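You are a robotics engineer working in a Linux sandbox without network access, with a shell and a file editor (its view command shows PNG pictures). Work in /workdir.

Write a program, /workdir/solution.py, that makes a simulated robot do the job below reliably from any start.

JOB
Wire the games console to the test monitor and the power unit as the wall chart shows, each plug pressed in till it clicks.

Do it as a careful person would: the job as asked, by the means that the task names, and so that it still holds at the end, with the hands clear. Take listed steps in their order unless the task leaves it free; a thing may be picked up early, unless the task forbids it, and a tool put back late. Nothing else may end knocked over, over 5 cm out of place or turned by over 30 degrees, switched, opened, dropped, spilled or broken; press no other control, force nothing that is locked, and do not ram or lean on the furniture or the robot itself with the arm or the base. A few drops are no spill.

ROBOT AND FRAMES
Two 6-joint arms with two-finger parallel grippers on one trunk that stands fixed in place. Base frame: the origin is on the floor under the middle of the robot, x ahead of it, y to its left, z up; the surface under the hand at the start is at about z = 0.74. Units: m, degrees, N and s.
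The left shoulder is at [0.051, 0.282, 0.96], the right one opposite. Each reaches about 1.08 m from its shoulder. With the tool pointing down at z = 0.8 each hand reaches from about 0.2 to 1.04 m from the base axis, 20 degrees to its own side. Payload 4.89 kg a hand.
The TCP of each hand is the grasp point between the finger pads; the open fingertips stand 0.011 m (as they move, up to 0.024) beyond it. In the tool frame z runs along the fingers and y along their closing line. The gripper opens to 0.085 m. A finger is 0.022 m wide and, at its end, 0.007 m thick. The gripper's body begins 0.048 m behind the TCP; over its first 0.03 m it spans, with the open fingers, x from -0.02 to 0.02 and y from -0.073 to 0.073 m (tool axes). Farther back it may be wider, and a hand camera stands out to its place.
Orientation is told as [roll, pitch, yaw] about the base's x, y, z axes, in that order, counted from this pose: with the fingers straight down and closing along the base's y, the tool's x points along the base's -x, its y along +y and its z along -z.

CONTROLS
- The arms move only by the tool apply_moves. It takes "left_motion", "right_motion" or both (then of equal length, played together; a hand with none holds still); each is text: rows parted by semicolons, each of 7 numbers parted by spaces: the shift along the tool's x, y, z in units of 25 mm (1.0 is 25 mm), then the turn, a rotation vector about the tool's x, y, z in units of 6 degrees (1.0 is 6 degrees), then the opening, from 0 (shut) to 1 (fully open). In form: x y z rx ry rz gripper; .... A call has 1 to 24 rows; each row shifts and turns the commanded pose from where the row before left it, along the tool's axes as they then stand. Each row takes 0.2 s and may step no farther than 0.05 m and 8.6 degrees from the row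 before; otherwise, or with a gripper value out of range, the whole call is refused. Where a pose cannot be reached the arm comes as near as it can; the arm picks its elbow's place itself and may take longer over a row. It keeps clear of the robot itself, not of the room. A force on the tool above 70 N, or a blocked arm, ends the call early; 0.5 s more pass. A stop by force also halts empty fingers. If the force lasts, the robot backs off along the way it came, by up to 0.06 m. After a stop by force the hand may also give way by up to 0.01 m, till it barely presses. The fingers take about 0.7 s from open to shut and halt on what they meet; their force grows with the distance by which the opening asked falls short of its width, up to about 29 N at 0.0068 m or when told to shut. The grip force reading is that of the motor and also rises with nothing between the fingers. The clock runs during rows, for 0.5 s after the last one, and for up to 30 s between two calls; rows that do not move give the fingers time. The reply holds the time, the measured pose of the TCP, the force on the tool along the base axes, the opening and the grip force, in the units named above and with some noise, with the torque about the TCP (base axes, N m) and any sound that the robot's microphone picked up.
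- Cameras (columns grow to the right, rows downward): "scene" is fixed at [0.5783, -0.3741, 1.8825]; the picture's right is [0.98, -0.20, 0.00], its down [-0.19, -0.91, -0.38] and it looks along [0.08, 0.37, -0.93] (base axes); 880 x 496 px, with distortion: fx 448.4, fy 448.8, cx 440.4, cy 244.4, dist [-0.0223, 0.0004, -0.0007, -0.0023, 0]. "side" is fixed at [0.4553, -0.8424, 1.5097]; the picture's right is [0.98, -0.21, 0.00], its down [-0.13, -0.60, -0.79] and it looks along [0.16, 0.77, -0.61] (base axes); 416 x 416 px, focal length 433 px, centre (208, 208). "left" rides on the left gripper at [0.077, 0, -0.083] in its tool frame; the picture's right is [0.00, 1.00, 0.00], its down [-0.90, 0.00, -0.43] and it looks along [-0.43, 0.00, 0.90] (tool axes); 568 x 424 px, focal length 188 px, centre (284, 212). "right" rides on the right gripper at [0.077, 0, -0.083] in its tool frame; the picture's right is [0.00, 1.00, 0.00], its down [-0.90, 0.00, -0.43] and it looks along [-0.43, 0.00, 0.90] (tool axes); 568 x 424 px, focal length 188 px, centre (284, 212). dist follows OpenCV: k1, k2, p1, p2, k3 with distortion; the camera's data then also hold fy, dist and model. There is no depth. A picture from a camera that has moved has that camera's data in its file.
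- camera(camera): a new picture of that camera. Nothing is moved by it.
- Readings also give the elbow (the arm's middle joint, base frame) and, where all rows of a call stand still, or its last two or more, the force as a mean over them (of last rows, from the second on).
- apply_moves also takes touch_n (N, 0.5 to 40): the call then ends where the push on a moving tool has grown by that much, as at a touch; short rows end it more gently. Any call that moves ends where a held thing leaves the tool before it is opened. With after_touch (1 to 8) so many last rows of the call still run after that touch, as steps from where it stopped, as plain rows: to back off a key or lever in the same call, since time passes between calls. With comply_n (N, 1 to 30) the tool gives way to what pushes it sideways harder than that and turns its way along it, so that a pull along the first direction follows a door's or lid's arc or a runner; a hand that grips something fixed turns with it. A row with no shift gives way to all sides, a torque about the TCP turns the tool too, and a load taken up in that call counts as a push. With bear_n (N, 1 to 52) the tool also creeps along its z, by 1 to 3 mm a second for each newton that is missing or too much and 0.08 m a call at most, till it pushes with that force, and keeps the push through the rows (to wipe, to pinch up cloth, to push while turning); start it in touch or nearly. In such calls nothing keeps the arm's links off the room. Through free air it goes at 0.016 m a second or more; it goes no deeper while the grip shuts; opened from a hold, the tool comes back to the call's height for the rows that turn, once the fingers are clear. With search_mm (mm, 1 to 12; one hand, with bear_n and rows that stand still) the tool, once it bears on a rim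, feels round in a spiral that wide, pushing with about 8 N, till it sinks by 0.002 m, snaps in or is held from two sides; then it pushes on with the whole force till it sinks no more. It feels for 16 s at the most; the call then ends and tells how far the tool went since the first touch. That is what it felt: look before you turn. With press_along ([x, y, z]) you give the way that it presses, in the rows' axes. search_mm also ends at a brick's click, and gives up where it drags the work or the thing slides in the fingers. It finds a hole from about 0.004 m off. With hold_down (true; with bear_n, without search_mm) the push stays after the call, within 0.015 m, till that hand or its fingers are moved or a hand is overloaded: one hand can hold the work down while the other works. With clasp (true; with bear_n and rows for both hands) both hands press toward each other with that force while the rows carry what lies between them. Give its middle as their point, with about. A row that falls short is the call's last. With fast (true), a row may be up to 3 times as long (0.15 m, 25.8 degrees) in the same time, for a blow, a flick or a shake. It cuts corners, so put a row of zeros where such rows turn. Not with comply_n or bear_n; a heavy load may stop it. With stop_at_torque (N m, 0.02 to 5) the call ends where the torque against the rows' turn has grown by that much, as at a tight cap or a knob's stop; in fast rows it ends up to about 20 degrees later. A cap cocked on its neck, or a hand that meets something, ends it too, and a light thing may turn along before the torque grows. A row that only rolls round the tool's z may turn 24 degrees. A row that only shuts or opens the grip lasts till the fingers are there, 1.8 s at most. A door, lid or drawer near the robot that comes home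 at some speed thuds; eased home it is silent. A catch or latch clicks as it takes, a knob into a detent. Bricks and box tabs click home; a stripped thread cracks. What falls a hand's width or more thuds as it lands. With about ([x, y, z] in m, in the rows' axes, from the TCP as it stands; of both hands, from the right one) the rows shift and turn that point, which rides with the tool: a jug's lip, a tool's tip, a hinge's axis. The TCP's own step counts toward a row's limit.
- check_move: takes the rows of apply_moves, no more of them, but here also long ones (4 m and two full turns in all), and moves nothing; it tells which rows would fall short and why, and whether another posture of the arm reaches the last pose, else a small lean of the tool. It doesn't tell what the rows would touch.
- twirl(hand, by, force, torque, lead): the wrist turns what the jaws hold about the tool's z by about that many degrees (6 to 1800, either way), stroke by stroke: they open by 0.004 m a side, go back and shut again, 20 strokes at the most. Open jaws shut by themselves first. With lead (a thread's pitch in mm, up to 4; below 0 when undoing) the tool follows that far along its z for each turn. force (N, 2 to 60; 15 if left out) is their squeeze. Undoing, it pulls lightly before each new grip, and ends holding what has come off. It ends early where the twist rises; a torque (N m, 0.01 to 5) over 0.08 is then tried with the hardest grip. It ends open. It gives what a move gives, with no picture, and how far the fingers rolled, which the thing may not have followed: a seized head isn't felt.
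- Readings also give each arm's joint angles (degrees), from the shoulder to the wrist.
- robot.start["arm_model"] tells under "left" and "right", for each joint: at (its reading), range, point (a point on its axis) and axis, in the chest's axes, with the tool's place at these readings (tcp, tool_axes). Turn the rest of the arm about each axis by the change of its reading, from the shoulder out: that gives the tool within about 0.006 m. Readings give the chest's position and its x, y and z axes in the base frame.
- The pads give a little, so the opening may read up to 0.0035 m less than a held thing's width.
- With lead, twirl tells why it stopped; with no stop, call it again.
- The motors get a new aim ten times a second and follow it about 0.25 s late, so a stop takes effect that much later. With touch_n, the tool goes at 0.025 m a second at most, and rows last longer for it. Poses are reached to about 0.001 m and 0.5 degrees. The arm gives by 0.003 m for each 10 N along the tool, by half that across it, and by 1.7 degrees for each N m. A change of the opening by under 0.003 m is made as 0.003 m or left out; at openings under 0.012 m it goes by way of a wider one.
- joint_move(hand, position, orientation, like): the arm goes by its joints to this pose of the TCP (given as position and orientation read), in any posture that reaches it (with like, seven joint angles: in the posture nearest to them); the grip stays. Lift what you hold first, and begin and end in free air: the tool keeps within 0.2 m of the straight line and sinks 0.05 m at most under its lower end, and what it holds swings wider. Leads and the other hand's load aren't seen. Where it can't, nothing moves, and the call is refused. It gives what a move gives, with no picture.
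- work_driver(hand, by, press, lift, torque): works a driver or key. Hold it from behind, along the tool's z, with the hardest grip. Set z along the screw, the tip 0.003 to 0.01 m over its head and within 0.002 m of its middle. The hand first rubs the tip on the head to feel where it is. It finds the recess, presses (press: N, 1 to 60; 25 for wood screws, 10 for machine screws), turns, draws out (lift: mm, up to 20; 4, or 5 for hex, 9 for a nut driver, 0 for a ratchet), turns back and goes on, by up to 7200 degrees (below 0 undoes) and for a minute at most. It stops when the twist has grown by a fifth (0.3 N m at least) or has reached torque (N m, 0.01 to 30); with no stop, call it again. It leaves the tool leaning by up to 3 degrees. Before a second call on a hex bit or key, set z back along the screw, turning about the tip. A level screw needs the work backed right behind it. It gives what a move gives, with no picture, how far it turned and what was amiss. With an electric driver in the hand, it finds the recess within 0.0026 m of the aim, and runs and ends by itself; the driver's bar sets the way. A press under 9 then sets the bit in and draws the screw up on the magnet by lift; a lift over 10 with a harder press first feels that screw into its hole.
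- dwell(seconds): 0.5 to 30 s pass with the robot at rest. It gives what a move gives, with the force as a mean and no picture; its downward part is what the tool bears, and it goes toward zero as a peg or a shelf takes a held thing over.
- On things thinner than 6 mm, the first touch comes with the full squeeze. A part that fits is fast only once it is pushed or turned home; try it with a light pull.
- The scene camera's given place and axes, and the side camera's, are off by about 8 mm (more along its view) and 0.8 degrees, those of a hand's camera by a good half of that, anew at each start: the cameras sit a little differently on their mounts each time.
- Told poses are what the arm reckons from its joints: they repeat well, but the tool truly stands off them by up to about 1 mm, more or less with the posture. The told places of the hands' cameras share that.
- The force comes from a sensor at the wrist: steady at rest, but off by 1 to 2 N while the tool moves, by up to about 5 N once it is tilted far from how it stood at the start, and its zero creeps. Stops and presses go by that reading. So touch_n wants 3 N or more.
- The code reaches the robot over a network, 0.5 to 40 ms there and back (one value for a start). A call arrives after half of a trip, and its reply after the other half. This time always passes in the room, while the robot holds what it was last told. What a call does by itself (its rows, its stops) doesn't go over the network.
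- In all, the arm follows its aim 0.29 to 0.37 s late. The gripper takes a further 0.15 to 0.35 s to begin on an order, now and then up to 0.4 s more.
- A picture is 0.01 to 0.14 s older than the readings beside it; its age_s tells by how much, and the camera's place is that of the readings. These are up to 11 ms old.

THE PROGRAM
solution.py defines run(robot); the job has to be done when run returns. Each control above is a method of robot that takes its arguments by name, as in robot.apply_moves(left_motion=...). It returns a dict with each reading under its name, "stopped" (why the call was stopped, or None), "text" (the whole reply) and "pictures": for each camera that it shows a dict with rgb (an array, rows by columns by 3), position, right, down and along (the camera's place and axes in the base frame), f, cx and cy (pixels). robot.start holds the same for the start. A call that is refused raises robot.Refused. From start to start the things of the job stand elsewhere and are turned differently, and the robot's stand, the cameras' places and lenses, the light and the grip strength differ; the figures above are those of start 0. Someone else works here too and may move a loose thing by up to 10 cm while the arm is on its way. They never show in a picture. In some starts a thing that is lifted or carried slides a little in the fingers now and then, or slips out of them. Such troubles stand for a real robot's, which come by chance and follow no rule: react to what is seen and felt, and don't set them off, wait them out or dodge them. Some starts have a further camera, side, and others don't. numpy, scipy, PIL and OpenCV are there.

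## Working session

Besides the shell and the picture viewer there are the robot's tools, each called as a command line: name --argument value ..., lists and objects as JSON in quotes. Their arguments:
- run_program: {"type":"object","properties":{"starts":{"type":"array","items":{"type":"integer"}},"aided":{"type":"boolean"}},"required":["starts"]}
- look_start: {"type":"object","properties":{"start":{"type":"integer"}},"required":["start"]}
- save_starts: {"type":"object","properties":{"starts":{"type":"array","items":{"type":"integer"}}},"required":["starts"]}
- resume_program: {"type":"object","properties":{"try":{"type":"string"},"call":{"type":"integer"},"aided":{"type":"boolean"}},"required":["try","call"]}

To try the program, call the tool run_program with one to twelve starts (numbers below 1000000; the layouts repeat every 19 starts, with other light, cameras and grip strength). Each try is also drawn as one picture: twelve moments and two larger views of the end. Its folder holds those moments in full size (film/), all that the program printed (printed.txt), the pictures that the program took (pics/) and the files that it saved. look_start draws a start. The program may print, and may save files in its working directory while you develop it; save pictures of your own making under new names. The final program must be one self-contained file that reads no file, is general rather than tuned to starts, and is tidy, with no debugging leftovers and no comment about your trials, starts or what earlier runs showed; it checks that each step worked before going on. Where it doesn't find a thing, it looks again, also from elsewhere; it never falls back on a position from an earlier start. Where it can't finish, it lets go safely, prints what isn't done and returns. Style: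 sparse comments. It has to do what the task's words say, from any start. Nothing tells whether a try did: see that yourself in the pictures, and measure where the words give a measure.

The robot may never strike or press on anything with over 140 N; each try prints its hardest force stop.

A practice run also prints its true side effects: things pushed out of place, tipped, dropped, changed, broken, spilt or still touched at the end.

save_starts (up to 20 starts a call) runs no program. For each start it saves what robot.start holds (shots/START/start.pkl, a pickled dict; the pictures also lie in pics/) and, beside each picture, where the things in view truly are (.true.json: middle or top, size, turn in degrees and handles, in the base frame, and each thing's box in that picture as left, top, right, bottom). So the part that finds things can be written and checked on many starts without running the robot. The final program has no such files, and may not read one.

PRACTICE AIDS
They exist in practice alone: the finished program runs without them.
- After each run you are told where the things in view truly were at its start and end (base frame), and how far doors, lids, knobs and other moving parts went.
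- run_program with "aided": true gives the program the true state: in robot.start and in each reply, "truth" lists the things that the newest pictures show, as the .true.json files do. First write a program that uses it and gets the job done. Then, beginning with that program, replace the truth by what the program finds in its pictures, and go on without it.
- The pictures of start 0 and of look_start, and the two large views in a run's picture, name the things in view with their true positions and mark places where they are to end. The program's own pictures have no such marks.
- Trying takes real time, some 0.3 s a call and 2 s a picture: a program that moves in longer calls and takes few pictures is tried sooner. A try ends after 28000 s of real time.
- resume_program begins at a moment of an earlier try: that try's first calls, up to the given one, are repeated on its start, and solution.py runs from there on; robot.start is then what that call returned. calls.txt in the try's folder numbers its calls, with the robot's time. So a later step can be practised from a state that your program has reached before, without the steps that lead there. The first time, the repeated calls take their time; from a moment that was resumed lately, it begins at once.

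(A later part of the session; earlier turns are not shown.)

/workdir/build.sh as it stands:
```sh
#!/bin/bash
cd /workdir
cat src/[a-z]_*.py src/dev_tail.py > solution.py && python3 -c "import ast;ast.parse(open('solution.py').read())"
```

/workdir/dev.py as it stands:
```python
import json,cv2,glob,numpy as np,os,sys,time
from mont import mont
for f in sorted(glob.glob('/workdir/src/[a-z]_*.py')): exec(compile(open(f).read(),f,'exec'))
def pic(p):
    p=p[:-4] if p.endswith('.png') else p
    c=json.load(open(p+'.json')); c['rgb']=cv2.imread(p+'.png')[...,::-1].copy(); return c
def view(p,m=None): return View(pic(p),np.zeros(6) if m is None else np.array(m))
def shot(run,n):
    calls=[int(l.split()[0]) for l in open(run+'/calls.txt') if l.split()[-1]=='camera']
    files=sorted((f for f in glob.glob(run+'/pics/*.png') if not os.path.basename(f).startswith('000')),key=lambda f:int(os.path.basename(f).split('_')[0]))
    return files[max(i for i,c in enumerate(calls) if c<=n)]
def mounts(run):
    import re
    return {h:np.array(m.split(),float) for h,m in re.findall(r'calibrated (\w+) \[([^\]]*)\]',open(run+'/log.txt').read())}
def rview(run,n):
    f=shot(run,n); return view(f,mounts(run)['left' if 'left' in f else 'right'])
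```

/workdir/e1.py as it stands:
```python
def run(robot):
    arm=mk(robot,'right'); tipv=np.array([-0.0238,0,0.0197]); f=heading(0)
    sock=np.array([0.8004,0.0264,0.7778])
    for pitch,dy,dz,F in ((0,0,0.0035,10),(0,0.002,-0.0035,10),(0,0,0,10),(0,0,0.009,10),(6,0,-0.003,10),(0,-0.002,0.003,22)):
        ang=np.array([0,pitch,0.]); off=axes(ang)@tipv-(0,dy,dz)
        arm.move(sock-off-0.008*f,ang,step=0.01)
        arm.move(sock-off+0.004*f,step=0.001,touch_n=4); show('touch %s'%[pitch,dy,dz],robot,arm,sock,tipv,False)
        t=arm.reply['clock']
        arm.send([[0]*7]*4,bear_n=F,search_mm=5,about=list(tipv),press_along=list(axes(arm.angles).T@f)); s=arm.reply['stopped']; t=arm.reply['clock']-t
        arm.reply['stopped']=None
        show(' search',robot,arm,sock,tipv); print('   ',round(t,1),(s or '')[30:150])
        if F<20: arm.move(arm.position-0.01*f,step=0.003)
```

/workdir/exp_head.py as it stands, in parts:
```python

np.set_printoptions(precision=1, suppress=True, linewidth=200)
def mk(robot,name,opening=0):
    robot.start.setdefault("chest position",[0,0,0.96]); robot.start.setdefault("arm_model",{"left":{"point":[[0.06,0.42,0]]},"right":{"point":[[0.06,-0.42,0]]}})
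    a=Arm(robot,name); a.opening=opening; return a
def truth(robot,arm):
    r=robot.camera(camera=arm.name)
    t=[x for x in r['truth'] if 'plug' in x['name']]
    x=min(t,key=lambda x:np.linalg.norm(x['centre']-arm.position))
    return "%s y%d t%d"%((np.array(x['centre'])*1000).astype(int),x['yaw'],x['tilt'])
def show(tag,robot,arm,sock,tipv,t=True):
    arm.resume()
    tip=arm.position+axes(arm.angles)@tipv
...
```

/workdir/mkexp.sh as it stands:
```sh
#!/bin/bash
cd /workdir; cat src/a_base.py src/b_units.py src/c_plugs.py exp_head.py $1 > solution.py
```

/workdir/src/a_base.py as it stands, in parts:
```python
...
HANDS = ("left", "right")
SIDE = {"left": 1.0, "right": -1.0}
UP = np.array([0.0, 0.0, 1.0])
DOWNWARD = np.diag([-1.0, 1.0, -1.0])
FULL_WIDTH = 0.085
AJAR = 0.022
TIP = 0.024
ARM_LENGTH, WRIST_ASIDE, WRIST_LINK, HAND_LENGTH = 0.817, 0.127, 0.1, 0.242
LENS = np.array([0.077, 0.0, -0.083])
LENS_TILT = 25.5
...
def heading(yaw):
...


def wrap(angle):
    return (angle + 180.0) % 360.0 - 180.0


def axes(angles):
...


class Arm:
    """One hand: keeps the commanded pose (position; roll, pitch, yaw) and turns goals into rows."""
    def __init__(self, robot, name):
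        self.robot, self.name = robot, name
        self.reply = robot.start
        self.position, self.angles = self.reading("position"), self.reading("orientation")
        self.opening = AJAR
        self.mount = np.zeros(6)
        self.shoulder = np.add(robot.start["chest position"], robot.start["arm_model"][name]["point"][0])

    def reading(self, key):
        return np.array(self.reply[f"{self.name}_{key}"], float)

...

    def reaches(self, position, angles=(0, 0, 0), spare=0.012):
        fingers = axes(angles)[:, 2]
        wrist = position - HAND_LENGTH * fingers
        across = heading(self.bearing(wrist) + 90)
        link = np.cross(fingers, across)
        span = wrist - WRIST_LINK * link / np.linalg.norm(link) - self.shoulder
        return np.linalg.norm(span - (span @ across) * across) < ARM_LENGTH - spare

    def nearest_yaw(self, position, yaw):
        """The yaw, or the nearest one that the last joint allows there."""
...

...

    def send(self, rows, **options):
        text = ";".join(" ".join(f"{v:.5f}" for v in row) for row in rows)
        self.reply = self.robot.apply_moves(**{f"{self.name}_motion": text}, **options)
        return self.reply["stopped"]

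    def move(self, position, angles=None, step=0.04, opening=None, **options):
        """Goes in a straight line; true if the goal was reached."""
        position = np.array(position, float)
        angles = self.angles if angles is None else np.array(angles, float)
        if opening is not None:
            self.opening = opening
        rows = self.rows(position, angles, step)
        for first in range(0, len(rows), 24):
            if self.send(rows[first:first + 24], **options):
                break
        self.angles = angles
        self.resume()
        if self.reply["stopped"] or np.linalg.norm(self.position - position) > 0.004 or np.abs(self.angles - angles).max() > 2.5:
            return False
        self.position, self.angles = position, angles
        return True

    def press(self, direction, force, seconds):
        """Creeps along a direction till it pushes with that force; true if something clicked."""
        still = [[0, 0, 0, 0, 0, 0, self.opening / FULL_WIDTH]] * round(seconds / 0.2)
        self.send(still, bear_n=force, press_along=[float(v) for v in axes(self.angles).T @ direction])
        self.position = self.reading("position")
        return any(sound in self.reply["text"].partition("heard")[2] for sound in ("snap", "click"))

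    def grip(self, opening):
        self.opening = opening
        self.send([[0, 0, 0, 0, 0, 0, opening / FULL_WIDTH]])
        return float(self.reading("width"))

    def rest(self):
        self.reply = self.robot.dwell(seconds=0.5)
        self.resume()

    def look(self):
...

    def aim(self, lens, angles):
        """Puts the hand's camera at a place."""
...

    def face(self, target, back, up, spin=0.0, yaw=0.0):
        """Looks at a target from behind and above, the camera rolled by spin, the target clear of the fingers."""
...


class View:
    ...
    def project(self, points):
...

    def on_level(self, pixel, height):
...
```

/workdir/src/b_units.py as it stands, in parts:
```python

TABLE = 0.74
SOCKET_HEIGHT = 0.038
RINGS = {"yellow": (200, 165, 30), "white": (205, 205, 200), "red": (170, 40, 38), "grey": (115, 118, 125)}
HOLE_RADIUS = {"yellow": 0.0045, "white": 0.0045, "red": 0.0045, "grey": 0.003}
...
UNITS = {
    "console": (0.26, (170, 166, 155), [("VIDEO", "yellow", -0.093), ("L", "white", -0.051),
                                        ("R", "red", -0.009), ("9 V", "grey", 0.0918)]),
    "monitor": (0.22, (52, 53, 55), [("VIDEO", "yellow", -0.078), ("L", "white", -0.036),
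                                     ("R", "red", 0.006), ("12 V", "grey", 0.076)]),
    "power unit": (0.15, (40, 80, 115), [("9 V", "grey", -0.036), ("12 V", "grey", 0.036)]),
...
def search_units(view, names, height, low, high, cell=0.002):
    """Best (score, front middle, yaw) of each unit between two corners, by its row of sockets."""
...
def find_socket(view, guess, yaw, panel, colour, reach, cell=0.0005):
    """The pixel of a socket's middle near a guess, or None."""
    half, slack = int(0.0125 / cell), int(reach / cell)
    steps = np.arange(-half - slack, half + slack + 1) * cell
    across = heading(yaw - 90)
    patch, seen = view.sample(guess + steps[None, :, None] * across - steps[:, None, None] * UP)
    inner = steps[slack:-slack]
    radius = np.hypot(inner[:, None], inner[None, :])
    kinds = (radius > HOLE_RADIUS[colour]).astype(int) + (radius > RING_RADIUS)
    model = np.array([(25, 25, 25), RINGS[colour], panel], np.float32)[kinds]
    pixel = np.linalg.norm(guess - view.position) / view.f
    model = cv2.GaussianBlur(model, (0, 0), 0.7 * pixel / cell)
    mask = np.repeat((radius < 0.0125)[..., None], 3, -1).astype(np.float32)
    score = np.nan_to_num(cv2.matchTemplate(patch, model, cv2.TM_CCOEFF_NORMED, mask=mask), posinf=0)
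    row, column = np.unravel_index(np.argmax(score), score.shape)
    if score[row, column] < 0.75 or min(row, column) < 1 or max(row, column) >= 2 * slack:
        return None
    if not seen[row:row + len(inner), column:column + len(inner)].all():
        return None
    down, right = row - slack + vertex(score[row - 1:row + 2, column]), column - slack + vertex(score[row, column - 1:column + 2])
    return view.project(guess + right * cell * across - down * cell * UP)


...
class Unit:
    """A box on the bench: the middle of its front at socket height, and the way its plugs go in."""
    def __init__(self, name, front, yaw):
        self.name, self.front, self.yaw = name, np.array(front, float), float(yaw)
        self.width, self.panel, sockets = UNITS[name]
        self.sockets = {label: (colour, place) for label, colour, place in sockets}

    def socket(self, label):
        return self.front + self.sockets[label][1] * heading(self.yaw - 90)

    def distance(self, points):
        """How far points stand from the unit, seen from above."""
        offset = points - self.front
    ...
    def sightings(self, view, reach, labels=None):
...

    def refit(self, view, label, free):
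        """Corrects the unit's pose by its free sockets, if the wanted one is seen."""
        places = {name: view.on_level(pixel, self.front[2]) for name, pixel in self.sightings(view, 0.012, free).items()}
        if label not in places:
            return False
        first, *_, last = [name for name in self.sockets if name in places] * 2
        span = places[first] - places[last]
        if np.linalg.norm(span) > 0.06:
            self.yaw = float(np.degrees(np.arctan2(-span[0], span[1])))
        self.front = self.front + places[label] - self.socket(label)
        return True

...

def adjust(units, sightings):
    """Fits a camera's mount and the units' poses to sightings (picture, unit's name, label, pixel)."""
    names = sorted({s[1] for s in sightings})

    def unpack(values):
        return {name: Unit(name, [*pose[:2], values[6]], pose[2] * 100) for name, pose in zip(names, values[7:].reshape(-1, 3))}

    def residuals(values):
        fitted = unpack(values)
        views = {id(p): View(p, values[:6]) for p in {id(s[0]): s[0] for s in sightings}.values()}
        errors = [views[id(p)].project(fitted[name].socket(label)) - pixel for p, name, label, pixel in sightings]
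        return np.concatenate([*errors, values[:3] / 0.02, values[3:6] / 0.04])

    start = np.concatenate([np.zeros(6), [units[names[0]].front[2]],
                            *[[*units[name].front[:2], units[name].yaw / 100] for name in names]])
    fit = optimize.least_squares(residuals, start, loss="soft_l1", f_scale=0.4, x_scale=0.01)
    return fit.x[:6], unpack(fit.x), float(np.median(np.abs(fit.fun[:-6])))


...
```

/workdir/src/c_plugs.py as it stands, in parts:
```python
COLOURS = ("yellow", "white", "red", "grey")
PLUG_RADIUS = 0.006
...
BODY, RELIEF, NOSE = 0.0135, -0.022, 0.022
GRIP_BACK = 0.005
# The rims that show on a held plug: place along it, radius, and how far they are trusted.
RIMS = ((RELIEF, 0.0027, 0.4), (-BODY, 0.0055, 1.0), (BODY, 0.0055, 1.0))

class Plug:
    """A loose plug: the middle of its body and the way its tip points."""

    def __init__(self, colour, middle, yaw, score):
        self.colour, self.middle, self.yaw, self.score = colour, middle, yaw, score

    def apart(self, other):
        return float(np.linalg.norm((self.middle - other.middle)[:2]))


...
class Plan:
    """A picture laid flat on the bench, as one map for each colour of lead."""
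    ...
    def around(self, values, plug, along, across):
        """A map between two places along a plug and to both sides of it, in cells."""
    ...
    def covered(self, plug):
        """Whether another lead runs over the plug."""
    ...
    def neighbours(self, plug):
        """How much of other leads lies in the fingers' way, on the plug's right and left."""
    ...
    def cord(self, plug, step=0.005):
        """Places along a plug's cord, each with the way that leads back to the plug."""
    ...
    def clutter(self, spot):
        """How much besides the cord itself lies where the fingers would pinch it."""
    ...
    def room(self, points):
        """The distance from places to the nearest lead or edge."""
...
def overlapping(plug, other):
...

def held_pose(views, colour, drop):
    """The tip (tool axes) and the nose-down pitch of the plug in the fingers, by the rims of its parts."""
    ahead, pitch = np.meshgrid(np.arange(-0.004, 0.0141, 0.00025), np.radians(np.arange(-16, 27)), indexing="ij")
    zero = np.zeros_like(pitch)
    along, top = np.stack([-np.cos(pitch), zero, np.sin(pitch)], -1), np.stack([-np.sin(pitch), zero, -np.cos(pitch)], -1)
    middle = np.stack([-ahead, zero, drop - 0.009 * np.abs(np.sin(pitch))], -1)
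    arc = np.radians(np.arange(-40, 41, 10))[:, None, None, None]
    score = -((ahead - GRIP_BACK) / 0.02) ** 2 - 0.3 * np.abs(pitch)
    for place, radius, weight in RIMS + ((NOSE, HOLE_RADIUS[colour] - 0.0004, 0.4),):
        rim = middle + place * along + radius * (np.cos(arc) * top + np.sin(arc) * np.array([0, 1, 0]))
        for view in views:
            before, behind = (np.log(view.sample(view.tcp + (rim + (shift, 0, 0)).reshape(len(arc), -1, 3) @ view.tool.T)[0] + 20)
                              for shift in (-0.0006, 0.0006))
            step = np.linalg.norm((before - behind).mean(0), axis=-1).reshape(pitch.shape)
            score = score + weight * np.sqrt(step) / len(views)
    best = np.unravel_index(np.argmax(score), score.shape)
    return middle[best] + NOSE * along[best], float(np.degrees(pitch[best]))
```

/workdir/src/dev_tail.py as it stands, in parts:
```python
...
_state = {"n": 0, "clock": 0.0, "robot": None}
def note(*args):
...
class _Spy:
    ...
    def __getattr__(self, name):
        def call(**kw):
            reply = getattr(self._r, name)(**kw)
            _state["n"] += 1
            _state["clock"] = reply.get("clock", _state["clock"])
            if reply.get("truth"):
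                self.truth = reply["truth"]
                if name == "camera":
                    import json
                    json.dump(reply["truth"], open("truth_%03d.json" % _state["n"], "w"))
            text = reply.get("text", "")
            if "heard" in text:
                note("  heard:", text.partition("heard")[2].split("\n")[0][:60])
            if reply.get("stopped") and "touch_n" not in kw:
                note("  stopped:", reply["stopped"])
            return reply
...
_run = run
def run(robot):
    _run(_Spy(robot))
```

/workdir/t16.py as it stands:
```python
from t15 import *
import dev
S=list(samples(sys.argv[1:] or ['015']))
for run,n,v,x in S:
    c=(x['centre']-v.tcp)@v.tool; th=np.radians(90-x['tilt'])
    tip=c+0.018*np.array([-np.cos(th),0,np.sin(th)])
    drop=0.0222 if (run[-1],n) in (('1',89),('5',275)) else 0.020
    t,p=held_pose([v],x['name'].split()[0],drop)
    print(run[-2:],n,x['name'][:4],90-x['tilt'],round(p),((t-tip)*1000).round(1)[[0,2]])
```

```bash
cd /workdir && cp -r src old/src_015
python3 - <<'E'
s=open('src/a_base.py').read()
s=s.replace('''        self.mount = np.zeros(6)
        self.shoulder''','''        self.mount = np.zeros(6)
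        self.table = TABLE
        self.clicked = False
        self.shoulder''')
s=s.replace('''FULL_WIDTH = 0.085
''','''TABLE = 0.74
FULL_WIDTH = 0.085
''')
old=s[s.index("    def send("):s.index("    def move(")]
s=s.replace(old,'''    def note_reply(self, reply):
        self.reply = reply
        self.clicked |= any(sound in reply["text"].partition("heard")[2] for sound in ("snap", "click"))

    def send(self, rows, **options):
        text = ";".join(" ".join(f"{v:.5f}" for v in row) for row in rows)
        self.note_reply(self.robot.apply_moves(**{f"{self.name}_motion": text}, **options))
        return self.reply["stopped"]

'''.replace("note_reply","listen"))
old=s[s.index("    def press("):s.index("    def grip(")]
s=s.replace(old,'''    def press(self, direction, force, seconds, turn=(0, 0, 0), about=(0, 0, 0), **options):
        """Creeps along a direction till it pushes with that force, meanwhile turning about a point of the tool."""
        count = round(seconds / 0.2)
        rows = [[0, 0, 0, *(np.array(turn) / 6 / count), self.opening / FULL_WIDTH]] * count
        if np.any(about):
            options["about"] = [float(v) for v in about]
        self.send(rows, bear_n=force, press_along=[float(v) for v in axes(self.angles).T @ direction], **options)
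        self.position = self.reading("position")

''')
s=s.replace("        self.reply = self.robot.dwell(seconds=0.5)\n","        self.listen(self.robot.dwell(seconds=0.5))\n")
s=s.replace("spare=0.012):","spare=0.005):")
open('src/a_base.py','w').write(s)

s=open('src/b_units.py').read()
s=s.replace("TABLE = 0.74\n","")
s=s.replace("if not seen[row:row + len(inner), column:column + len(inner)].all():","if seen[row:row + len(inner), column:column + len(inner)].mean() < 0.8:")
s=s.replace('''        self.sockets = {label: (colour, place) for label, colour, place in sockets}
''','''        self.sockets = {label: (colour, place) for label, colour, place in sockets}
        self.seated = set()
        self.backed = False

    def free(self):
        return [label for label in self.sockets if label not in self.seated]
''')
old=s[s.index("    def refit("):s.index("def adjust(")]
s=s.replace(old,'''    def refit(self, view, label=None):
        """Corrects the unit's pose by its free sockets, if the wanted one, or else any, is seen."""
        places = {name: view.on_level(pixel, self.front[2]) for name, pixel in self.sightings(view, 0.014, self.free()).items()}
        if not places or label and label not in places:
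            return False
        first, *_, last = list(places) * 2
        span = places[first] - places[last]
        if np.linalg.norm(span) > 0.06:
            self.yaw = float(np.degrees(np.arctan2(-span[0], span[1])))
        self.front = self.front + np.mean([places[name] - self.socket(name) for name in ([label] if label else places)], 0)
        return True

    def seek(self, view, reach=0.12):
        """Finds the unit afresh within reach of its known place."""
        corner = np.array([reach + 0.05, reach + self.width / 2, 0])
        score, front, yaw = search_units(view, [self.name], self.front[2], self.front - corner, self.front + corner)[self.name]
        note("seek", self.name, score, front - self.front, yaw)
        if score < 0.75 - 0.25 * len(self.seated) / len(self.sockets):
            return False
        self.front, self.yaw = front, float(yaw)
        return self.refit(view)


''')
open('src/b_units.py','w').write(s)

s=open('src/c_plugs.py').read()
s=s.replace('''    """A loose plug: the middle of its body and the way its tip points."""

    def __init__(self, colour, middle, yaw, score):
        self.colour, self.middle, self.yaw, self.score = colour, middle, yaw, score
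''','''    """A loose plug: the middle of its body, the way its tip points and, for a grey one, its lead's voltage."""

    def __init__(self, colour, middle, yaw, score, lead=None):
        self.colour, self.middle, self.yaw, self.score, self.lead = colour, middle, yaw, score, lead
''')
s=s.replace('''def held_pose(''','''def match_up(old, new, reach):
    """Pairs of the same plugs in two lists, the nearest first; and what is left over of each list."""
    pairs, old, new = [], list(old), list(new)
    for a, b in sorted(((a, b) for a in old for b in new), key=lambda pair: pair[0].apart(pair[1])):
        if a in old and b in new and a.apart(b) < reach:
            pairs.append((a, b))
            old.remove(a)
            new.remove(b)
    return pairs, old, new


def held_pose(''')
s=s.replace("RIMS = ((RELIEF, 0.0027, 0.4), (-BODY, 0.0055, 1.0), (BODY, 0.0055, 1.0))","RIMS = ((RELIEF, 0.0027, 0.4), (-BODY, 0.0057, 1.0), (BODY - 0.004, 0.0057, -0.5), (BODY, 0.0057, 1.0))")
open('src/c_plugs.py','w').write(s)
E
cat > src/d_job.py <<'E'


TRAVEL_HEIGHT = 0.105
LEAD_LENGTH = 0.53
UNIT_HEIGHT = 0.066
# The ajar gripper's half width, and the height over its fingertips.
GRIPPER_SHAPE = ((0.018, 0), (0.025, 0.005), (0.025, 0.04), (0.044, 0.047), (0.049, 0.057), (0.053, 0.066), (0.058, 0.08))
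PHONO = ("VIDEO", "L", "R")
OTHER_SUPPLY = {"9 V": "12 V", "12 V": "9 V"}


class Bench:
    def __init__(self, robot):
        self.arms = {name: Arm(robot, name) for name in HANDS}
        self.units, self.loose = {}, []
        self.middle = -0.07
        self.parked = set()

    def rise(self, arm, height=TRAVEL_HEIGHT):
        if arm.position[2] < TABLE + height - 0.002:
            arm.move([*arm.position[:2], TABLE + height])

    def park(self, arm):
        if arm.name not in self.parked:
            self.rise(arm, 0.15)
            arm.move([0.5, self.middle + SIDE[arm.name] * 0.55, TABLE + 0.26], [0, 0, 0])
            self.parked.add(arm.name)

    def use(self, name):
        """That arm, with the other one out of its way."""
        self.park(self.arms[HANDS[name == "left"]])
        self.parked.discard(name)
        return self.arms[name]

    def seats(self, *outs):
        """Places so far out in front of the sockets that have their plugs."""
        return [unit.socket(label) - out * heading(unit.yaw) for unit in self.units.values() for label in unit.seated for out in outs]

    def find_units(self):
        best = {}
        for back, aside, pitch in ((0.42, 0.2, -42), (0.5, 0.3, -36), (0.36, 0.25, -48)):
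            for arm in self.arms.values():
                arm.aim(np.array([back, self.middle + SIDE[arm.name] * aside, TABLE + 0.26]), [0, pitch, 0])
            for arm in self.arms.values():
                for name, fit in search_units(arm.look(), UNITS, TABLE + SOCKET_HEIGHT, (0.55, -0.75), (1.1, 0.55)).items():
                    best[name] = max(best.get(name, fit), fit, key=lambda f: f[0])
            note("units", best)
            if min(fit[0] for fit in best.values()) > 0.75:
                self.units = {name: Unit(name, *fit[1:]) for name, fit in best.items()}
                console, power = self.units["console"], self.units["power unit"]
                self.middle = (console.front[1] + console.width / 2 + power.front[1] - power.width / 2) / 2
                return True
        return False

    def calibrate(self, arm, names):
        """Finds how the hand's camera sits, and measures the units with it."""
        target, pictures = np.mean([self.units[name].front for name in names], 0), []
        for views in (((0.28, 0.12, 0, 0), (0.21, 0.14, 45, 30), (0.11, 0.17, 0, 0), (0.21, 0.14, -45, -30)),
                      ((0.18, 0.16, -25, -15), (0.24, 0.18, 0, 0), (0.18, 0.16, 25, 15))):
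            for view in views:
                arm.face(target, *view)
                pictures.append(arm.look().picture)
            mount, units, misfit = calibrate(self.units, pictures)
            note("calibrated", arm.name, mount, misfit, {n: (units[n].front, units[n].yaw) for n in names})
            if misfit < 0.3:
                arm.mount = mount
                self.units.update({name: units[name] for name in names})
                return True
        return False

    def locate(self, arm, unit):
        self.rise(arm)
        for back, up, yaw in ((0.14, 0.17, 0), (0.26, 0.2, 0), (0.18, 0.2, 25), (0.18, 0.2, -25)):
            arm.face(unit.front, back, up, yaw=yaw)
            view = arm.look()
            if unit.refit(view) or unit.seek(view):
                note("located", unit.name, unit.front, unit.yaw)
                return True
        return False

    def shove(self, arm, unit, place):
        """Pushes on a unit's front with the shut fingers till it stands still."""
        forward = heading(unit.yaw)
        spot = unit.front + place * heading(unit.yaw - 90) - 0.03 * forward + 0.019 * UP
        arm.move(spot + 0.075 * UP, [0, -15, unit.yaw], opening=0)
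        arm.rest()
        firm = False
        if arm.move(spot, step=0.005, touch_n=5):
            while not firm and (arm.position - spot) @ forward < 0.17:
                before = arm.position
                arm.press(forward, 28, 2.4)
                firm = arm.reading("ft_force") @ forward < -25 or (arm.position - before) @ forward < 0.001
            unit.front = unit.front + ((arm.position - unit.front) @ forward + 0.016) * forward * (place < 0.04 > -place)
            note("shoved", unit.name, place, (arm.position - spot) @ forward - 0.014)
            arm.move(arm.position - 0.014 * forward)
        self.rise(arm)
        arm.opening = AJAR
        return firm

    def back_up(self, unit):
        """Eases a unit square against the rail behind it, which then takes the push of the plugs."""
        def nearest_arm(place):
            return self.use("left" if unit.front[1] - place > 0 else "right")

        middle = next(place for place in np.arange(0, 0.04, 0.003)
                      if all(abs(place - unit.sockets[label][1]) > 0.02 for label in unit.seated))
        arm = nearest_arm(middle)
        if not (self.locate(arm, unit) and self.shove(arm, unit, middle) and self.locate(arm, unit)):
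            return False
        if abs(unit.yaw) > 1.2:
            end = -np.sign(unit.yaw) * (unit.width / 2 - 0.013)
            arm = nearest_arm(end)
            if not (self.shove(arm, unit, end) and self.locate(arm, unit)):
                return False
        unit.backed = True
        return True

    def study(self, view, centre, half, colours, expected=None):
        """Brings the list of loose plugs up to date from one picture."""
        plan = Plan(view, centre[:2] - half, centre[:2] + half, self.units.values())
        seats = [view.on_level(view.project(seat), plan.low[2]) for seat in self.seats(BODY)]
        found = [plug for colour in colours for plug in plan.plugs(colour, 0.68 if colour == "grey" else 0.58)
                 if all(np.linalg.norm(plug.middle - seat) > 0.015 for seat in seats)]
        gone = [old for old in self.loose if old.colour in colours and (
            old is expected or plan.around(plan.seen, old, (-30, 20), 7).mean() > 0.95
            or any(new.colour == old.colour and overlapping(new, old) for new in found))]
        self.loose = [old for old in self.loose if old not in gone] + found
        pairs, lost, new = match_up(*([p for p in plugs if p.colour == "grey"] for plugs in (gone, found)), 0.025)
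        if len(lost) == len(new) == 1:
            pairs += match_up(lost, new, 0.15)[0]
        for old, plug in pairs:
            plug.lead = old.lead
        note("found", [(p.colour[0] + (p.lead or ""), p.middle[:2].round(3), round(p.yaw), round(p.score, 2)) for p in found])
        return plan, found

    def survey(self, arm, aside, colours=COLOURS, height=0.3, back=0.18):
        """Looks down on a strip of the bench, so far to the left of its middle."""
        side = SIDE[arm.name]
        centre = np.array([np.mean([unit.front[0] for unit in self.units.values()]) - back, self.middle + aside, TABLE + height])
        self.rise(arm)
        arm.aim(centre + (0, -0.02 * side, 0), [0, 0, 90 * side])
        return self.study(arm.look(), centre, np.array([0.25, 0.2]), colours)

    def wanted(self, colour=None, label=None):
        """How many sockets of a colour, or with a label, are still free."""
        return sum(unit.sockets[free][0] == colour or free == label for unit in self.units.values() for free in unit.free())

    def choose(self, colour, label, side, any_end=False):
        """The loose plug for a socket: of those that may go there, the farthest to one side."""
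        count = self.wanted(colour)
        plugs = sorted((p for p in self.loose if p.colour == colour), key=lambda p: (p.lead is None, -p.score))[:count]
        if colour == "grey":
            other = OTHER_SUPPLY[label]
            if sum(p.lead == other for p in plugs) == self.wanted(label=other):
                for plug in plugs:
                    plug.lead = plug.lead or label
            own = [p for p in plugs if p.lead == label]
            if own or self.wanted(label=label) < 2 or side < 0:
                plugs, count = own, self.wanted(label=label)
            else:
                plugs = [p for p in plugs if p.lead is None]
        plug = max(plugs, key=lambda p: side * p.middle[1], default=None)
        return plug if plug and (any_end or len(plugs) == count or side * (plug.middle[1] - self.middle) > 0) else None

    def search(self, colour, label, side):
        """Looks the bench over till there is a plug for a socket."""
        views = [(side * aside, 0.3, 0.18) for aside in (0.26, 0.06, -0.12, -0.29)]
        views += [(side * aside, 0.24, back) for aside in (0.33, 0.18, 0.03, -0.12, -0.3) for back in (0.1, 0.27)]
        for aside, height, back in views:
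            if self.choose(colour, label, side):
                break
            self.survey(self.use("left" if aside > 0 else "right"), aside, [colour], height, back)
        return self.choose(colour, label, side, any_end=True)

    def look_at(self, arm, plug, aside=0.0):
        over = plug.middle + 0.02 * heading(plug.yaw) + aside * heading(plug.yaw + 90) + 0.1 * UP
        self.rise(arm)
        arm.move(over, [0, 0, arm.nearest_yaw(over, plug.yaw)], opening=AJAR)
        return arm.look()

    def inspect(self, arm, plug):
        """The plug as seen from close above, with the plan of that picture; or None."""
        for _ in range(3):
            plan, found = self.study(self.look_at(arm, plug), plug.middle, 0.17, COLOURS, plug)
            found = [p for p in found if p.colour == plug.colour]
            if not found:
                break
            plug, expected = min(found, key=plug.apart), plug
            if plug.apart(expected) < 0.02 and abs(wrap(plug.yaw - expected.yaw)) < 25:
                return plug, plan
        return None, None

    def overhung(self, arm, plug, plan):
        """Whether another lead lies or hangs over the plug; seen from its side, a hanging one covers it."""
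        right, left = plan.neighbours(plug)
        note("neighbours", round(right), round(left), "covered", plan.covered(plug))
        if plan.covered(plug):
            return True
        for amount, aside in ((right, -0.045), (left, 0.045)):
            if amount > 25:
                view = self.look_at(arm, plug, aside)
                if Plan(view, plug.middle - 0.07, plug.middle + 0.07, self.units.values()).covered(plug):
                    return True
        return False

    def lean(self, place, yaw, most):
        """The least roll with which the gripper clears the units and seated plugs there, or None."""
        shape = np.array([(x, side * y, -z) for x in (-0.016, 0, 0.016) for side in (-1, 1) for y, z in GRIPPER_SHAPE])
        for roll in sorted(range(-most, most + 1, 4), key=abs):
            points = np.append(place[:2], TABLE) + shape @ axes([roll, 0, yaw]).T
            points = points[points[:, 2] < TABLE + UNIT_HEIGHT + 0.003]
            low = points[points[:, 2] < TABLE + SOCKET_HEIGHT + 0.012]
            if (all(unit.distance(points).min() > 0.003 for unit in self.units.values())
                    and all(np.linalg.norm((low - seat)[:, :2], axis=1).min() > 0.012 for seat in self.seats(0.005, 0.02, 0.035))):
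                return roll
        return None

    def pinch(self, arm, place, yaw, roll, opening, lift):
        """Comes down till the fingertips touch and shuts; gives the width, 0 if the way down was blocked."""
        angles = [roll, 0, arm.nearest_yaw(place, yaw)]
        up = -axes(angles)[:, 2]
        corner = (opening / 2 + 0.007) * np.sin(np.radians(abs(roll)))
        floor = np.append(place[:2], arm.table + PLUG_RADIUS) + (TIP + (corner - PLUG_RADIUS) / up[2]) * up
        arm.move(floor + 0.08 * up, angles, opening=opening)
        arm.rest()
        if arm.move(floor + 0.008 * up, angles, step=0.005, touch_n=5):
            arm.move(floor - 0.008 * up, step=0.002, touch_n=4)
        touch = (arm.position - floor) @ up
        if touch > 0.0055:
            note("blocked at", touch)
            return 0.0
        if abs(touch) < 0.0015 and not roll:
            arm.table += touch
        arm.move(floor + (touch + (lift if touch < 0.0015 else 0.0003)) * up, angles)
        width = arm.grip(0)
        note("pinched", "roll", roll, "touch %.4f width %.4f" % (touch, width), "table %.4f" % arm.table)
        return width

    def let_go(self, arm, opening=AJAR):
        arm.grip(opening)
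        arm.move(arm.position - 0.02 * axes(arm.angles)[:, 2], step=0.008)
        self.rise(arm)
        arm.opening = AJAR

    def carry(self, arm, position, angles=None):
        """Moves the held lead; false if it caught on something or was lost."""
        arrived = arm.move(position, angles, step=0.02, touch_n=6)
        if not arrived:
            note("carry ended", (arm.reply["stopped"] or "")[20:90], arm.position - position, arm.reading("ft_force"), arm.reading("width"))
        return arrived and arm.reading("width") > 0.002

    def take(self, arm, plug, roll, crowded):
        """Picks a plug up; gives how far its axis lies beyond the TCP, or None."""
        width = self.pinch(arm, plug.middle - GRIP_BACK * heading(plug.yaw), plug.yaw, roll,
                           0.017 if crowded or roll else AJAR, 0.0003 if roll else 0.0015)
        higher = arm.table + TIP + 0.0043 - arm.position[2]
        if width > 0.0129 and higher > 0.001:
            # A cord beside the plug is in the jaws too: pinch above it.
            arm.grip(0.019)
            arm.move(arm.position + higher * UP)
            width = arm.grip(0)
            note("pinched higher", width)
        if not 0.0105 < width < 0.0129:
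            self.let_go(arm)
            return None
        self.loose.remove(plug)
        drop = (arm.position[2] - arm.table - PLUG_RADIUS) / np.cos(np.radians(roll))
        self.carry(arm, arm.position - 0.02 * heading(plug.yaw) + 0.004 * UP)
        return drop

    def pull_out(self, arm, plug, plan):
        """Draws a plug that cannot be pinched into the open by its cord."""
        spots = [(plan.clutter(spot) + 2 * i, spot, self.lean(spot.middle, spot.yaw, 8)) for i, spot in enumerate(plan.cord(plug))]
        spots = [s for s in spots[2:] if s[2] is not None and arm.reaches(s[1].middle + TIP * UP)]
        if not spots:
            note("no place on the cord")
            return False
        cost, spot, roll = min(spots, key=lambda s: s[0])
        note("pulling out", plug.colour, "at", spot.middle, spot.yaw, "cost", cost, "of", len(spots))
        held = 0.0015 < self.pinch(arm, spot.middle, spot.yaw, roll, 0.016, 0.0003) < 0.006
        if held:
            away = max(0, 0.1 - min(unit.distance(spot.middle) for unit in self.units.values()))
            shift = -(min(spot.apart(plug), 0.1) + 0.015) * heading(spot.yaw) - (away, 0, 0)
            self.carry(arm, arm.position + 0.008 * UP)
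            self.carry(arm, arm.position + shift)
            plug.middle, plug.yaw = spot.middle + shift + spot.apart(plug) * heading(spot.yaw), spot.yaw
        self.let_go(arm)
        return held

    def lay_down(self, arm, plug, taker):
        """Lays the held plug on a free place that the taker reaches."""
        front = min(unit.front[0] for unit in self.units.values())
        over = np.array([front - 0.1, np.clip(arm.position[1], self.middle - 0.3, self.middle + 0.3), TABLE + TRAVEL_HEIGHT])
        while not taker.reaches(over) and abs(over[1] - taker.shoulder[1]) > 0.1:
            over[1] += 0.02 * SIDE[taker.name]
        self.carry(arm, [*arm.position[:2], TABLE + TRAVEL_HEIGHT])
        self.carry(arm, over, [0, 0, np.clip(arm.angles[2], -90, 90)])
        plan = Plan(arm.look(), arm.position - 0.25, arm.position + 0.25, self.units.values())
        grid = np.mgrid[-0.2:0.05:0.01, -0.16:0.16:0.01].reshape(2, -1).T + arm.position[:2]
        places = np.array([(x, y, TABLE + PLUG_RADIUS) for x, y in grid])
        worth = np.minimum(plan.room(places), 0.035) - 0.08 * np.linalg.norm((places - arm.position)[:, :2], axis=1)
        worth -= [place[0] > front - 0.1 or not (arm.reaches(place) and taker.reaches(place + 0.1 * UP, spare=0.03)) for place in places]
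        place = places[np.argmax(worth)]
        note("laying down", plug.colour, place, worth.max())
        self.carry(arm, [*place[:2], arm.position[2]])
        arm.move([*arm.position[:2], TABLE + TIP - 0.002], step=0.004, touch_n=4)
        arm.move(arm.position + 0.001 * UP)
        plug.middle, plug.yaw = np.append(arm.position[:2], place[2]), wrap(arm.angles[2])
        self.loose.append(plug)
        self.let_go(arm, 0.05)

    def stance(self, unit, label, side):
        """The hand for a socket, and the roll that it needs to get there."""
        home = unit.socket(label) + 0.02 * UP
        for hand in sorted(HANDS, key=lambda h: -side * SIDE[h]):
            for roll in range(0, 25, 4):
                angles = [-SIDE[hand] * roll, 0, unit.yaw]
                if self.arms[hand].reaches(home, angles):
                    return hand, angles[0]
        return "left" if home[1] > 0 else "right", -np.sign(home[1]) * 24

    def sight(self, arm, unit, label):
        """Measures a socket again with the plug in the hand; gives that view if the unit is still at the rail."""
        before, inward = unit.socket(label), np.sign(self.middle - unit.socket(label)[1])
        spots = [before - 0.05 * heading(unit.yaw) + (0, inward * aside, 0.057) for aside in (0.075, -0.075, 0.1, -0.1)]
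        for spot in filter(arm.reaches, spots):
            if not self.carry(arm, spot, [0, 0, unit.yaw]):
                return None
            view = arm.look()
            if unit.refit(view, label):
                note("socket", unit.name, label, unit.socket(label), (unit.socket(label) - before) * 1000, round(unit.yaw, 1))
                unit.backed = unit.socket(label)[0] > before[0] - 0.005
                return view if unit.backed else None
        unit.backed = False
        return None

    def rock(self, arm, forward, force, tip, axis):
        """Rocks a plug about its tip while pushing, as a tilted one jams in the socket's mouth."""
        for turn in (3, 3, -6, -3, -3, 6):
            if not arm.clicked:
                arm.press(forward, force, 1.0, turn * np.array(axis), tip)

    def push_home(self, arm, forward, tip):
        """Works a plug that touches the socket in, with no more force than it takes to click."""
        touch, angles = arm.position, arm.angles

        def sunk():
            return (arm.position - touch) @ forward

        arm.press(forward, 22, 1.6)
        note("pressed", "travel", ((arm.position - touch) * 1000).round(1), arm.clicked, arm.reading("ft_force"))
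        if not arm.clicked and sunk() < 0.003:
            arm.move(touch - 0.001 * forward, angles)
            arm.press(forward, 22, 0.8, about=tip, search_mm=5)
            note("searched", "travel", ((arm.position - touch) * 1000).round(1), arm.clicked, (arm.reply["stopped"] or "")[30:90])
            if sunk() < 0.0015:
                return
        for force, axis in ((22, (0, 1, 0)), (30, (0, 0, 1)), (36, None), (45, (0, 1, 0))):
            if not arm.clicked:
                arm.press(forward, force, 1.2)
                note("harder", force, "travel", ((arm.position - touch) * 1000).round(1), arm.clicked, arm.reading("ft_force"))
                if axis and not arm.clicked:
                    self.rock(arm, forward, min(force, 26), tip, axis)
                    note("rocked", "travel", ((arm.position - touch) * 1000).round(1), arm.clicked, arm.reading("orientation"))

    def withdraw(self, arm, forward, tip):
        """Rocks an unlatched plug out of a socket without dragging the unit along."""
        arm.rest()
        start, angles = arm.position + axes(arm.angles) @ tip, arm.angles
        for pitch in (0, 4, -4, 8, -8, 0):
            turned = angles + (0, pitch, 0)
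            arm.move(arm.position + (axes(arm.angles) - axes(turned)) @ tip, turned)
            if arm.move(start - 0.03 * forward - axes(turned) @ tip, step=0.002, touch_n=6):
                return True
        return False

    def seat(self, arm, unit, label, roll, drop):
        """Presses the held plug into a socket; true once it has clicked."""
        colour = unit.sockets[label][0]
        if not (self.carry(arm, [*arm.position[:2], TABLE + TRAVEL_HEIGHT - 0.01])
                and self.carry(arm, unit.socket(label) - 0.13 * heading(unit.yaw) + 0.057 * UP, [0, 0, unit.yaw])):
            return False
        views = [arm.look(), self.sight(arm, unit, label)]
        if views[1] is None:
            return False
        tip, pitch = held_pose(views, colour, drop)
        note("held", "drop %.4f" % drop, tip * 1000, pitch)
        if not 0.022 < -tip[0] < 0.035:
            return False
        forward = heading(unit.yaw)
        angles = Rotation.from_euler("ZXY", [unit.yaw, roll, -pitch], degrees=True).as_euler("xyz", degrees=True)
        mouth = np.append(unit.socket(label)[:2], arm.table + SOCKET_HEIGHT + 0.0003) - axes(angles) @ tip
        if not (self.carry(arm, mouth - 0.012 * forward + 0.03 * UP, angles) and self.carry(arm, mouth - 0.008 * forward)):
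            return False
        arm.rest()
        arm.clicked = False
        arm.move(mouth - 0.006 * forward, angles)
        if arm.reading("width") > 0.009 and not arm.move(mouth + 0.012 * forward, step=0.001, touch_n=4):
            note("touch", ((arm.position - mouth) * 1000).round(1))
            self.push_home(arm, forward, tip)
        if arm.clicked:
            arm.rest()
            arm.move(arm.position - 0.0005 * forward)
            self.let_go(arm)
            unit.seated.add(label)
            return True
        unit.backed = False
        note("withdrawn", self.withdraw(arm, forward, tip))
        return False

    def tug(self, arm, plug, label):
        """Draws the held grey plug to the left till its other end is seen to follow, and names the leads."""
        watcher = self.arms["right"]
        self.parked.discard("right")
        self.carry(arm, arm.position + 0.015 * UP)
        aside = min(arm.position[1] - self.middle - 0.44, -0.05)
        before, start = self.survey(watcher, aside, ["grey"])[1], arm.position
        pull = 0.07
        while plug.lead is None and arm.position[1] < self.middle + 0.47 and self.carry(arm, arm.position + (0, pull, 0)):
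            after = self.survey(watcher, aside, ["grey"])[1]
            _, left, come = match_up(before, after, 0.008)
            shifts = sorted(((b.apart(a), b) for a, b in match_up(left, come, arm.position[1] - start[1] + 0.02)[0]
                             if 0.3 < np.linalg.norm((b.middle - arm.position)[:2]) < LEAD_LENGTH + 0.02), key=lambda s: -s[0])
            note("tug", [(round(s, 3), b.middle) for s, b in shifts], len(left), len(come))
            if shifts and shifts[0][0] > max([0.02] + [2 * shift for shift, _ in shifts[1:]]):
                for other in self.loose:
                    if other.colour == "grey":
                        other.lead = OTHER_SUPPLY[label]
                plug.lead = shifts[0][1].lead = label
            elif len(left) != len(come):
                before, start = after, arm.position
            pull = 0.04
        self.park(watcher)
        return plug.lead == label

    def connect(self, name, label, side, patient=False):
        """Gets a plug into a socket; when patient, it leaves one that lies under another lead for later."""
        unit = self.units[name]
        colour = unit.sockets[label][0]
        awkward = False
        for _ in range(8):
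            if label in unit.seated or not (unit.backed or self.back_up(unit)):
                break
            hand, roll = self.stance(unit, label, side)
            plug = self.search(colour, label, side)
            if plug is None:
                break
            picker = "left" if colour == "grey" and plug.lead is None else hand
            over = plug.middle + 0.02 * heading(plug.yaw) + 0.1 * UP
            arm = self.use(picker if self.arms[picker].reaches(over) else HANDS[picker == "left"])
            note("== ", name, label, hand, roll, "by", arm.name)
            plug, plan = self.inspect(arm, plug)
            if plug is None or self.choose(colour, label, side, any_end=True) is not plug:
                continue
            lean = self.lean(plug.middle - GRIP_BACK * heading(plug.yaw), plug.yaw, 16)
            if awkward or lean is None or self.overhung(arm, plug, plan):
                if patient:
                    break
                awkward = False
                if self.pull_out(arm, plug, plan) or lean is None:
                    continue
            drop = self.take(arm, plug, lean, max(plan.neighbours(plug)) > 25)
            if drop is None:
                awkward = True
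                continue
            known = colour != "grey" or plug.lead == label or arm.name == "left" and self.tug(arm, plug, label)
            if not (known and arm.name == hand and drop < TIP - 0.001 and self.seat(arm, unit, label, roll, drop)):
                if arm.reading("width") < 0.0015:
                    note("LOST")
                    self.let_go(arm)
                else:
                    self.lay_down(arm, plug, self.arms[hand if known else "left"])
        return label in unit.seated

    def shaded(self, unit, label, side):
        """How much the cord from a socket would hang over other loose plugs."""
        path = [unit.socket(label) - out * heading(unit.yaw) - side * aside * heading(unit.yaw + 90)
                for out, aside in ((0.02, 0), (0.05, 0), (0.08, 0.01), (0.11, 0.03), (0.13, 0.06), (0.15, 0.1))]
        gaps = [min(np.linalg.norm((p.middle - point)[:2]) for point in path) for p in self.loose if p.colour != unit.sockets[label][0]]
        return sum(np.exp(-(gap / 0.035) ** 2) for gap in gaps)

    def wire_phono(self, name, side):
        unit = self.units[name]
        waiting = [label for label in PHONO if label not in unit.seated]
        for patient in (True, False):
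            todo, waiting = waiting, []
            while todo:
                label = min(todo, key=lambda l: self.shaded(unit, l, side) + side * unit.socket(l)[1])
                todo.remove(label)
                if not self.connect(name, label, side, patient and bool(todo or waiting)):
                    waiting.append(label)

    def wire_supply(self):
        for name, label in (("console", "9 V"), ("monitor", "12 V")):
            if self.connect(name, label, 1):
                self.connect("power unit", label, -1)

    def missing(self):
        return [f"{name} {label}" for name, unit in self.units.items() for label in unit.free()]


def run(robot):
    bench = Bench(robot)
    bench.find_units()
    bench.calibrate(bench.use("left"), ("console", "monitor"))
    bench.calibrate(bench.use("right"), ("monitor", "power unit"))
    for name in ("power unit", "monitor", "console"):
        bench.back_up(bench.units[name])
    for hand in ("left", "right"):
        arm = bench.use(hand)
        for aside in (0.14, 0.29):
            bench.survey(arm, SIDE[hand] * aside)
    bench.wire_phono("monitor", -1)
    bench.wire_supply()
    bench.wire_phono("console", 1)
    for arm in bench.arms.values():
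        bench.park(arm)
    print("missing", bench.missing())
E
cat >> src/dev_tail.py <<'E'
E
python3 - <<'E'
s=open('/workdir/src/dev_tail.py').read()
s=s.replace('''            reply = getattr(self._r, name)(**kw)
''','''            if _state["clock"] > 1400:
                raise SystemExit("dev time cap")
            reply = getattr(self._r, name)(**kw)
''').replace('''    _run(_Spy(robot))''','''    try:
        _run(_Spy(robot))
    except SystemExit as e:
        print(e)''')
open('/workdir/src/dev_tail.py','w').write(s)
s=open('/workdir/dev.py').read()
s=s.replace("def pic(","def note(*a): pass\ndef pic(",1)
open('/workdir/dev.py','w').write(s)
E
./build.sh; python3 -m pyflakes solution.py 2>/dev/null; python3 t16.py | awk '{print $4,$5}' | tr '\n' ';'
```

```text
2 5;0 0;0 0;15 13;0 2;5 5;0 1;-1 -1;-4 -2;0 1;1 1;-9 -6;0 2;0 -3;0 -1;19 18;0 2;
```

```bash
cd /workdir && cat > e1.py <<'E'
def run(robot):
    arm=mk(robot,'right'); tipv=np.array([-0.0238,0,0.0197]); f=heading(0)
    sock=np.array([0.8004,0.0264,0.7778])
    ang=np.zeros(3); off=axes(ang)@tipv-(0,0,0.006)
    for mode in (0,1):
        arm.move(sock-off-0.008*f,ang,step=0.01)
        arm.move(sock-off+0.004*f,step=0.001,touch_n=4); show('touch',robot,arm,sock,tipv,False)
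        arm.press(f,22,1.6); show('press',robot,arm,sock,tipv,False); print(arm.reply['text'].partition('chest axes')[2][50:300])
        if mode:
            arm.rest(); show('rest',robot,arm,sock,tipv,False)
        arm.move(arm.position-0.01*f); show('back10',robot,arm,sock,tipv,False)
        arm.rest(); show('rest',robot,arm,sock,tipv,False)
E
sed -i 's/^np.set_print/def note(*a): pass\n&/' exp_head.py; ./mkexp.sh e1.py
```

```text
(no output)
```

resume_program --try "015_start1" --call 116

```text
start 1: the program ran to its end; ended at 220 s after 11 calls; force stops 0; side effects: rig lead b is still touched; picture: runs/019_start1/film.png
truly, at the start (base frame, m): yellow phono lead middle [0.71, 0.119, 0.743]; yellow phono plug middle [0.719, 0.379, 0.746], turned 178.0 degrees; yellow phono plug middle [0.7, -0.142, 0.746], turned 178.0 degrees; white phono lead middle [0.663, -0.022, 0.743]; white phono plug middle [0.629, 0.23, 0.746], turned 177.0 degrees; white phono plug middle [0.717, -0.273, 0.746], turned -170.0 degrees; red phono lead middle [0.577, 0.009, 0.743]; red phono plug middle [0.525, 0.264, 0.746], turned -168.0 degrees; red phono plug middle [0.633, -0.245, 0.746], turned -167.0 degrees; grey supply lead middle [0.657, -0.087, 0.743]; grey supply plug middle [0.619, 0.165, 0.746], turned 177.0 degrees; grey supply plug middle [0.699, -0.342, 0.746], turned -174.0 degrees; grey supply lead middle [0.641, -0.048, 0.743]; grey supply plug middle [0.681, 0.211, 0.746], turned 173.0 degrees; grey supply plug middle [0.603, -0.307, 0.746], turned 173.0 degrees; power unit middle [0.856, -0.227, 0.773], turned -91.0 degrees
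truly, at the end (base frame, m): yellow phono lead middle [0.71, 0.119, 0.743]; yellow phono plug middle [0.719, 0.379, 0.746], turned 178.0 degrees; yellow phono plug middle [0.7, -0.142, 0.746], turned 178.0 degrees; white phono lead middle [0.647, 0.093, 0.752]; white phono plug middle [0.623, 0.321, 0.746], turned -171.0 degrees; white phono plug middle [0.781, 0.026, 0.783], turned -90.0 degrees; red phono lead middle [0.587, 0.079, 0.75]; red phono plug middle [0.52, 0.299, 0.746], turned 178.0 degrees; red phono plug middle [0.791, -0.016, 0.778], turned -90.0 degrees; grey supply lead middle [0.658, -0.086, 0.743]; grey supply plug middle [0.617, 0.169, 0.746], turned -179.0 degrees; grey supply lead middle [0.64, -0.045, 0.743]; grey supply plug middle [0.681, 0.212, 0.746], turned 172.0 degrees; test monitor middle [0.906, -0.01, 0.864], turned -90.0 degrees; games console middle [0.906, 0.26, 0.802], turned -90.0 degrees; power unit middle [0.905, -0.227, 0.773], turned -90.0 degrees
touch tip [0.6 0.2 6.2] ang [ 0.4 -0.2  0. ] F [-1.   0.  -0.5] T [ 0.  -1.2  1. ]   
press tip [0.7 0.3 5.8] ang [0. 1. 0.] F [-24.6  -2.8   3.3] T [-0.4 -9.7  1.6]   
7, -0.0001, 1.0]]
back10 tip [-1.2 -0.1  6. ] ang [0. 0. 0.] F [ 0.2  0.1 -0.7] T [-2.2  2.7 -0.2]   
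rest tip [-1.3 -0.1  6. ] ang [0. 0. 0.] F [ 0.8  0.2 -0.7] T [-3.4 12.9  0.5]   
touch tip [0.5 0.  5.6] ang [0. 0. 0.] F [-0.5  0.1 -0.3] T [-3.2  3.3  0.8]   
press tip [0.7 0.2 5.3] ang [-0.1  1.   0.1] F [-21.5  -2.6   2.3] T [-3.8 -0.8  4.1]   
6, -0.0001, 1.0]]
rest tip [0.7 0.2 5.2] ang [-0.1  1.   0.1] F [-21.6  -2.2   2.3] T [-8.6 -2.   3.1]   
back10 tip [-2.   0.   5.8] ang [-0.1  0.   0.1] F [ 0.4  0.  -0.6] T [0.  4.4 0. ]   
rest tip [-2.   0.1  5.8] ang [-0.1  0.   0.1] F [ 0.3  0.  -0.6] T [1.  3.2 0. ]
```

```bash
cd /workdir
python3 - <<'E'
s=open('src/a_base.py').read()
s=s.replace('''    def grip(self''','''    def ease(self, direction):
        """Takes back the push that a press leaves on."""
        for _ in range(4):
            push = -self.reading("ft_force") @ direction
            if push > 2.5:
                self.move(self.position - GIVE * push * direction)
        self.rest()

    def grip(self''')
s=s.replace("TIP = 0.024\n","TIP = 0.024\nGIVE = 0.0003\n")
open('src/a_base.py','w').write(s)
s=open('src/d_job.py').read()
s=s.replace('''            unit.front = unit.front + ((arm.position - unit.front) @ forward + 0.016) * forward * (place < 0.04 > -place)
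            note("shoved", unit.name, place, (arm.position - spot) @ forward - 0.014)
            arm.move(arm.position - 0.014 * forward)
''','''            slid = (arm.position - spot) @ forward - 0.014
            unit.front = unit.front + slid * (1 - abs(place) / unit.width) * forward
            note("shoved", unit.name, place, slid)
            arm.ease(forward)
            arm.move(arm.position - 0.01 * forward)
''')
s=s.replace('''            arm.move(touch - 0.001 * forward, angles)
''','''            arm.ease(forward)
            arm.move(touch - 0.001 * forward, angles)
''')
s=s.replace('''        arm.rest()
        start, angles = arm.position +''','''        start, angles = arm.position +''')
s=s.replace('''            self.push_home(arm, forward, tip)
        if arm.clicked:
            arm.rest()
            arm.move(arm.position - 0.0005 * forward)
''','''            self.push_home(arm, forward, tip)
        arm.ease(forward)
        if arm.clicked:
''')
open('src/d_job.py','w').write(s)
E
cat > summ.py <<'E'
import sys,glob,re
for run in sorted(glob.glob('runs/'+sys.argv[1]+'*'),key=lambda r:int(r.split('start')[1])):
    t=open(run+'/log.txt').read()
    c=lambda p:len(re.findall(p,t))
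    print(run[5:],open(run+'/calls.txt').read().split('\n')[-2].split()[1],'snap',c('snap'),'tries',c('== '),*['%s=%d'%(k.split()[0],c(k)) for k in ('searched','harder','rocked','withdrawn','laying','pulling','blocked','LOST','thud','seek','carry ended','stopped: .*limit','higher') if c(k)],open(run+'/printed.txt').read().strip()[-90:])
E
./build.sh
```

```text
(no output)
```

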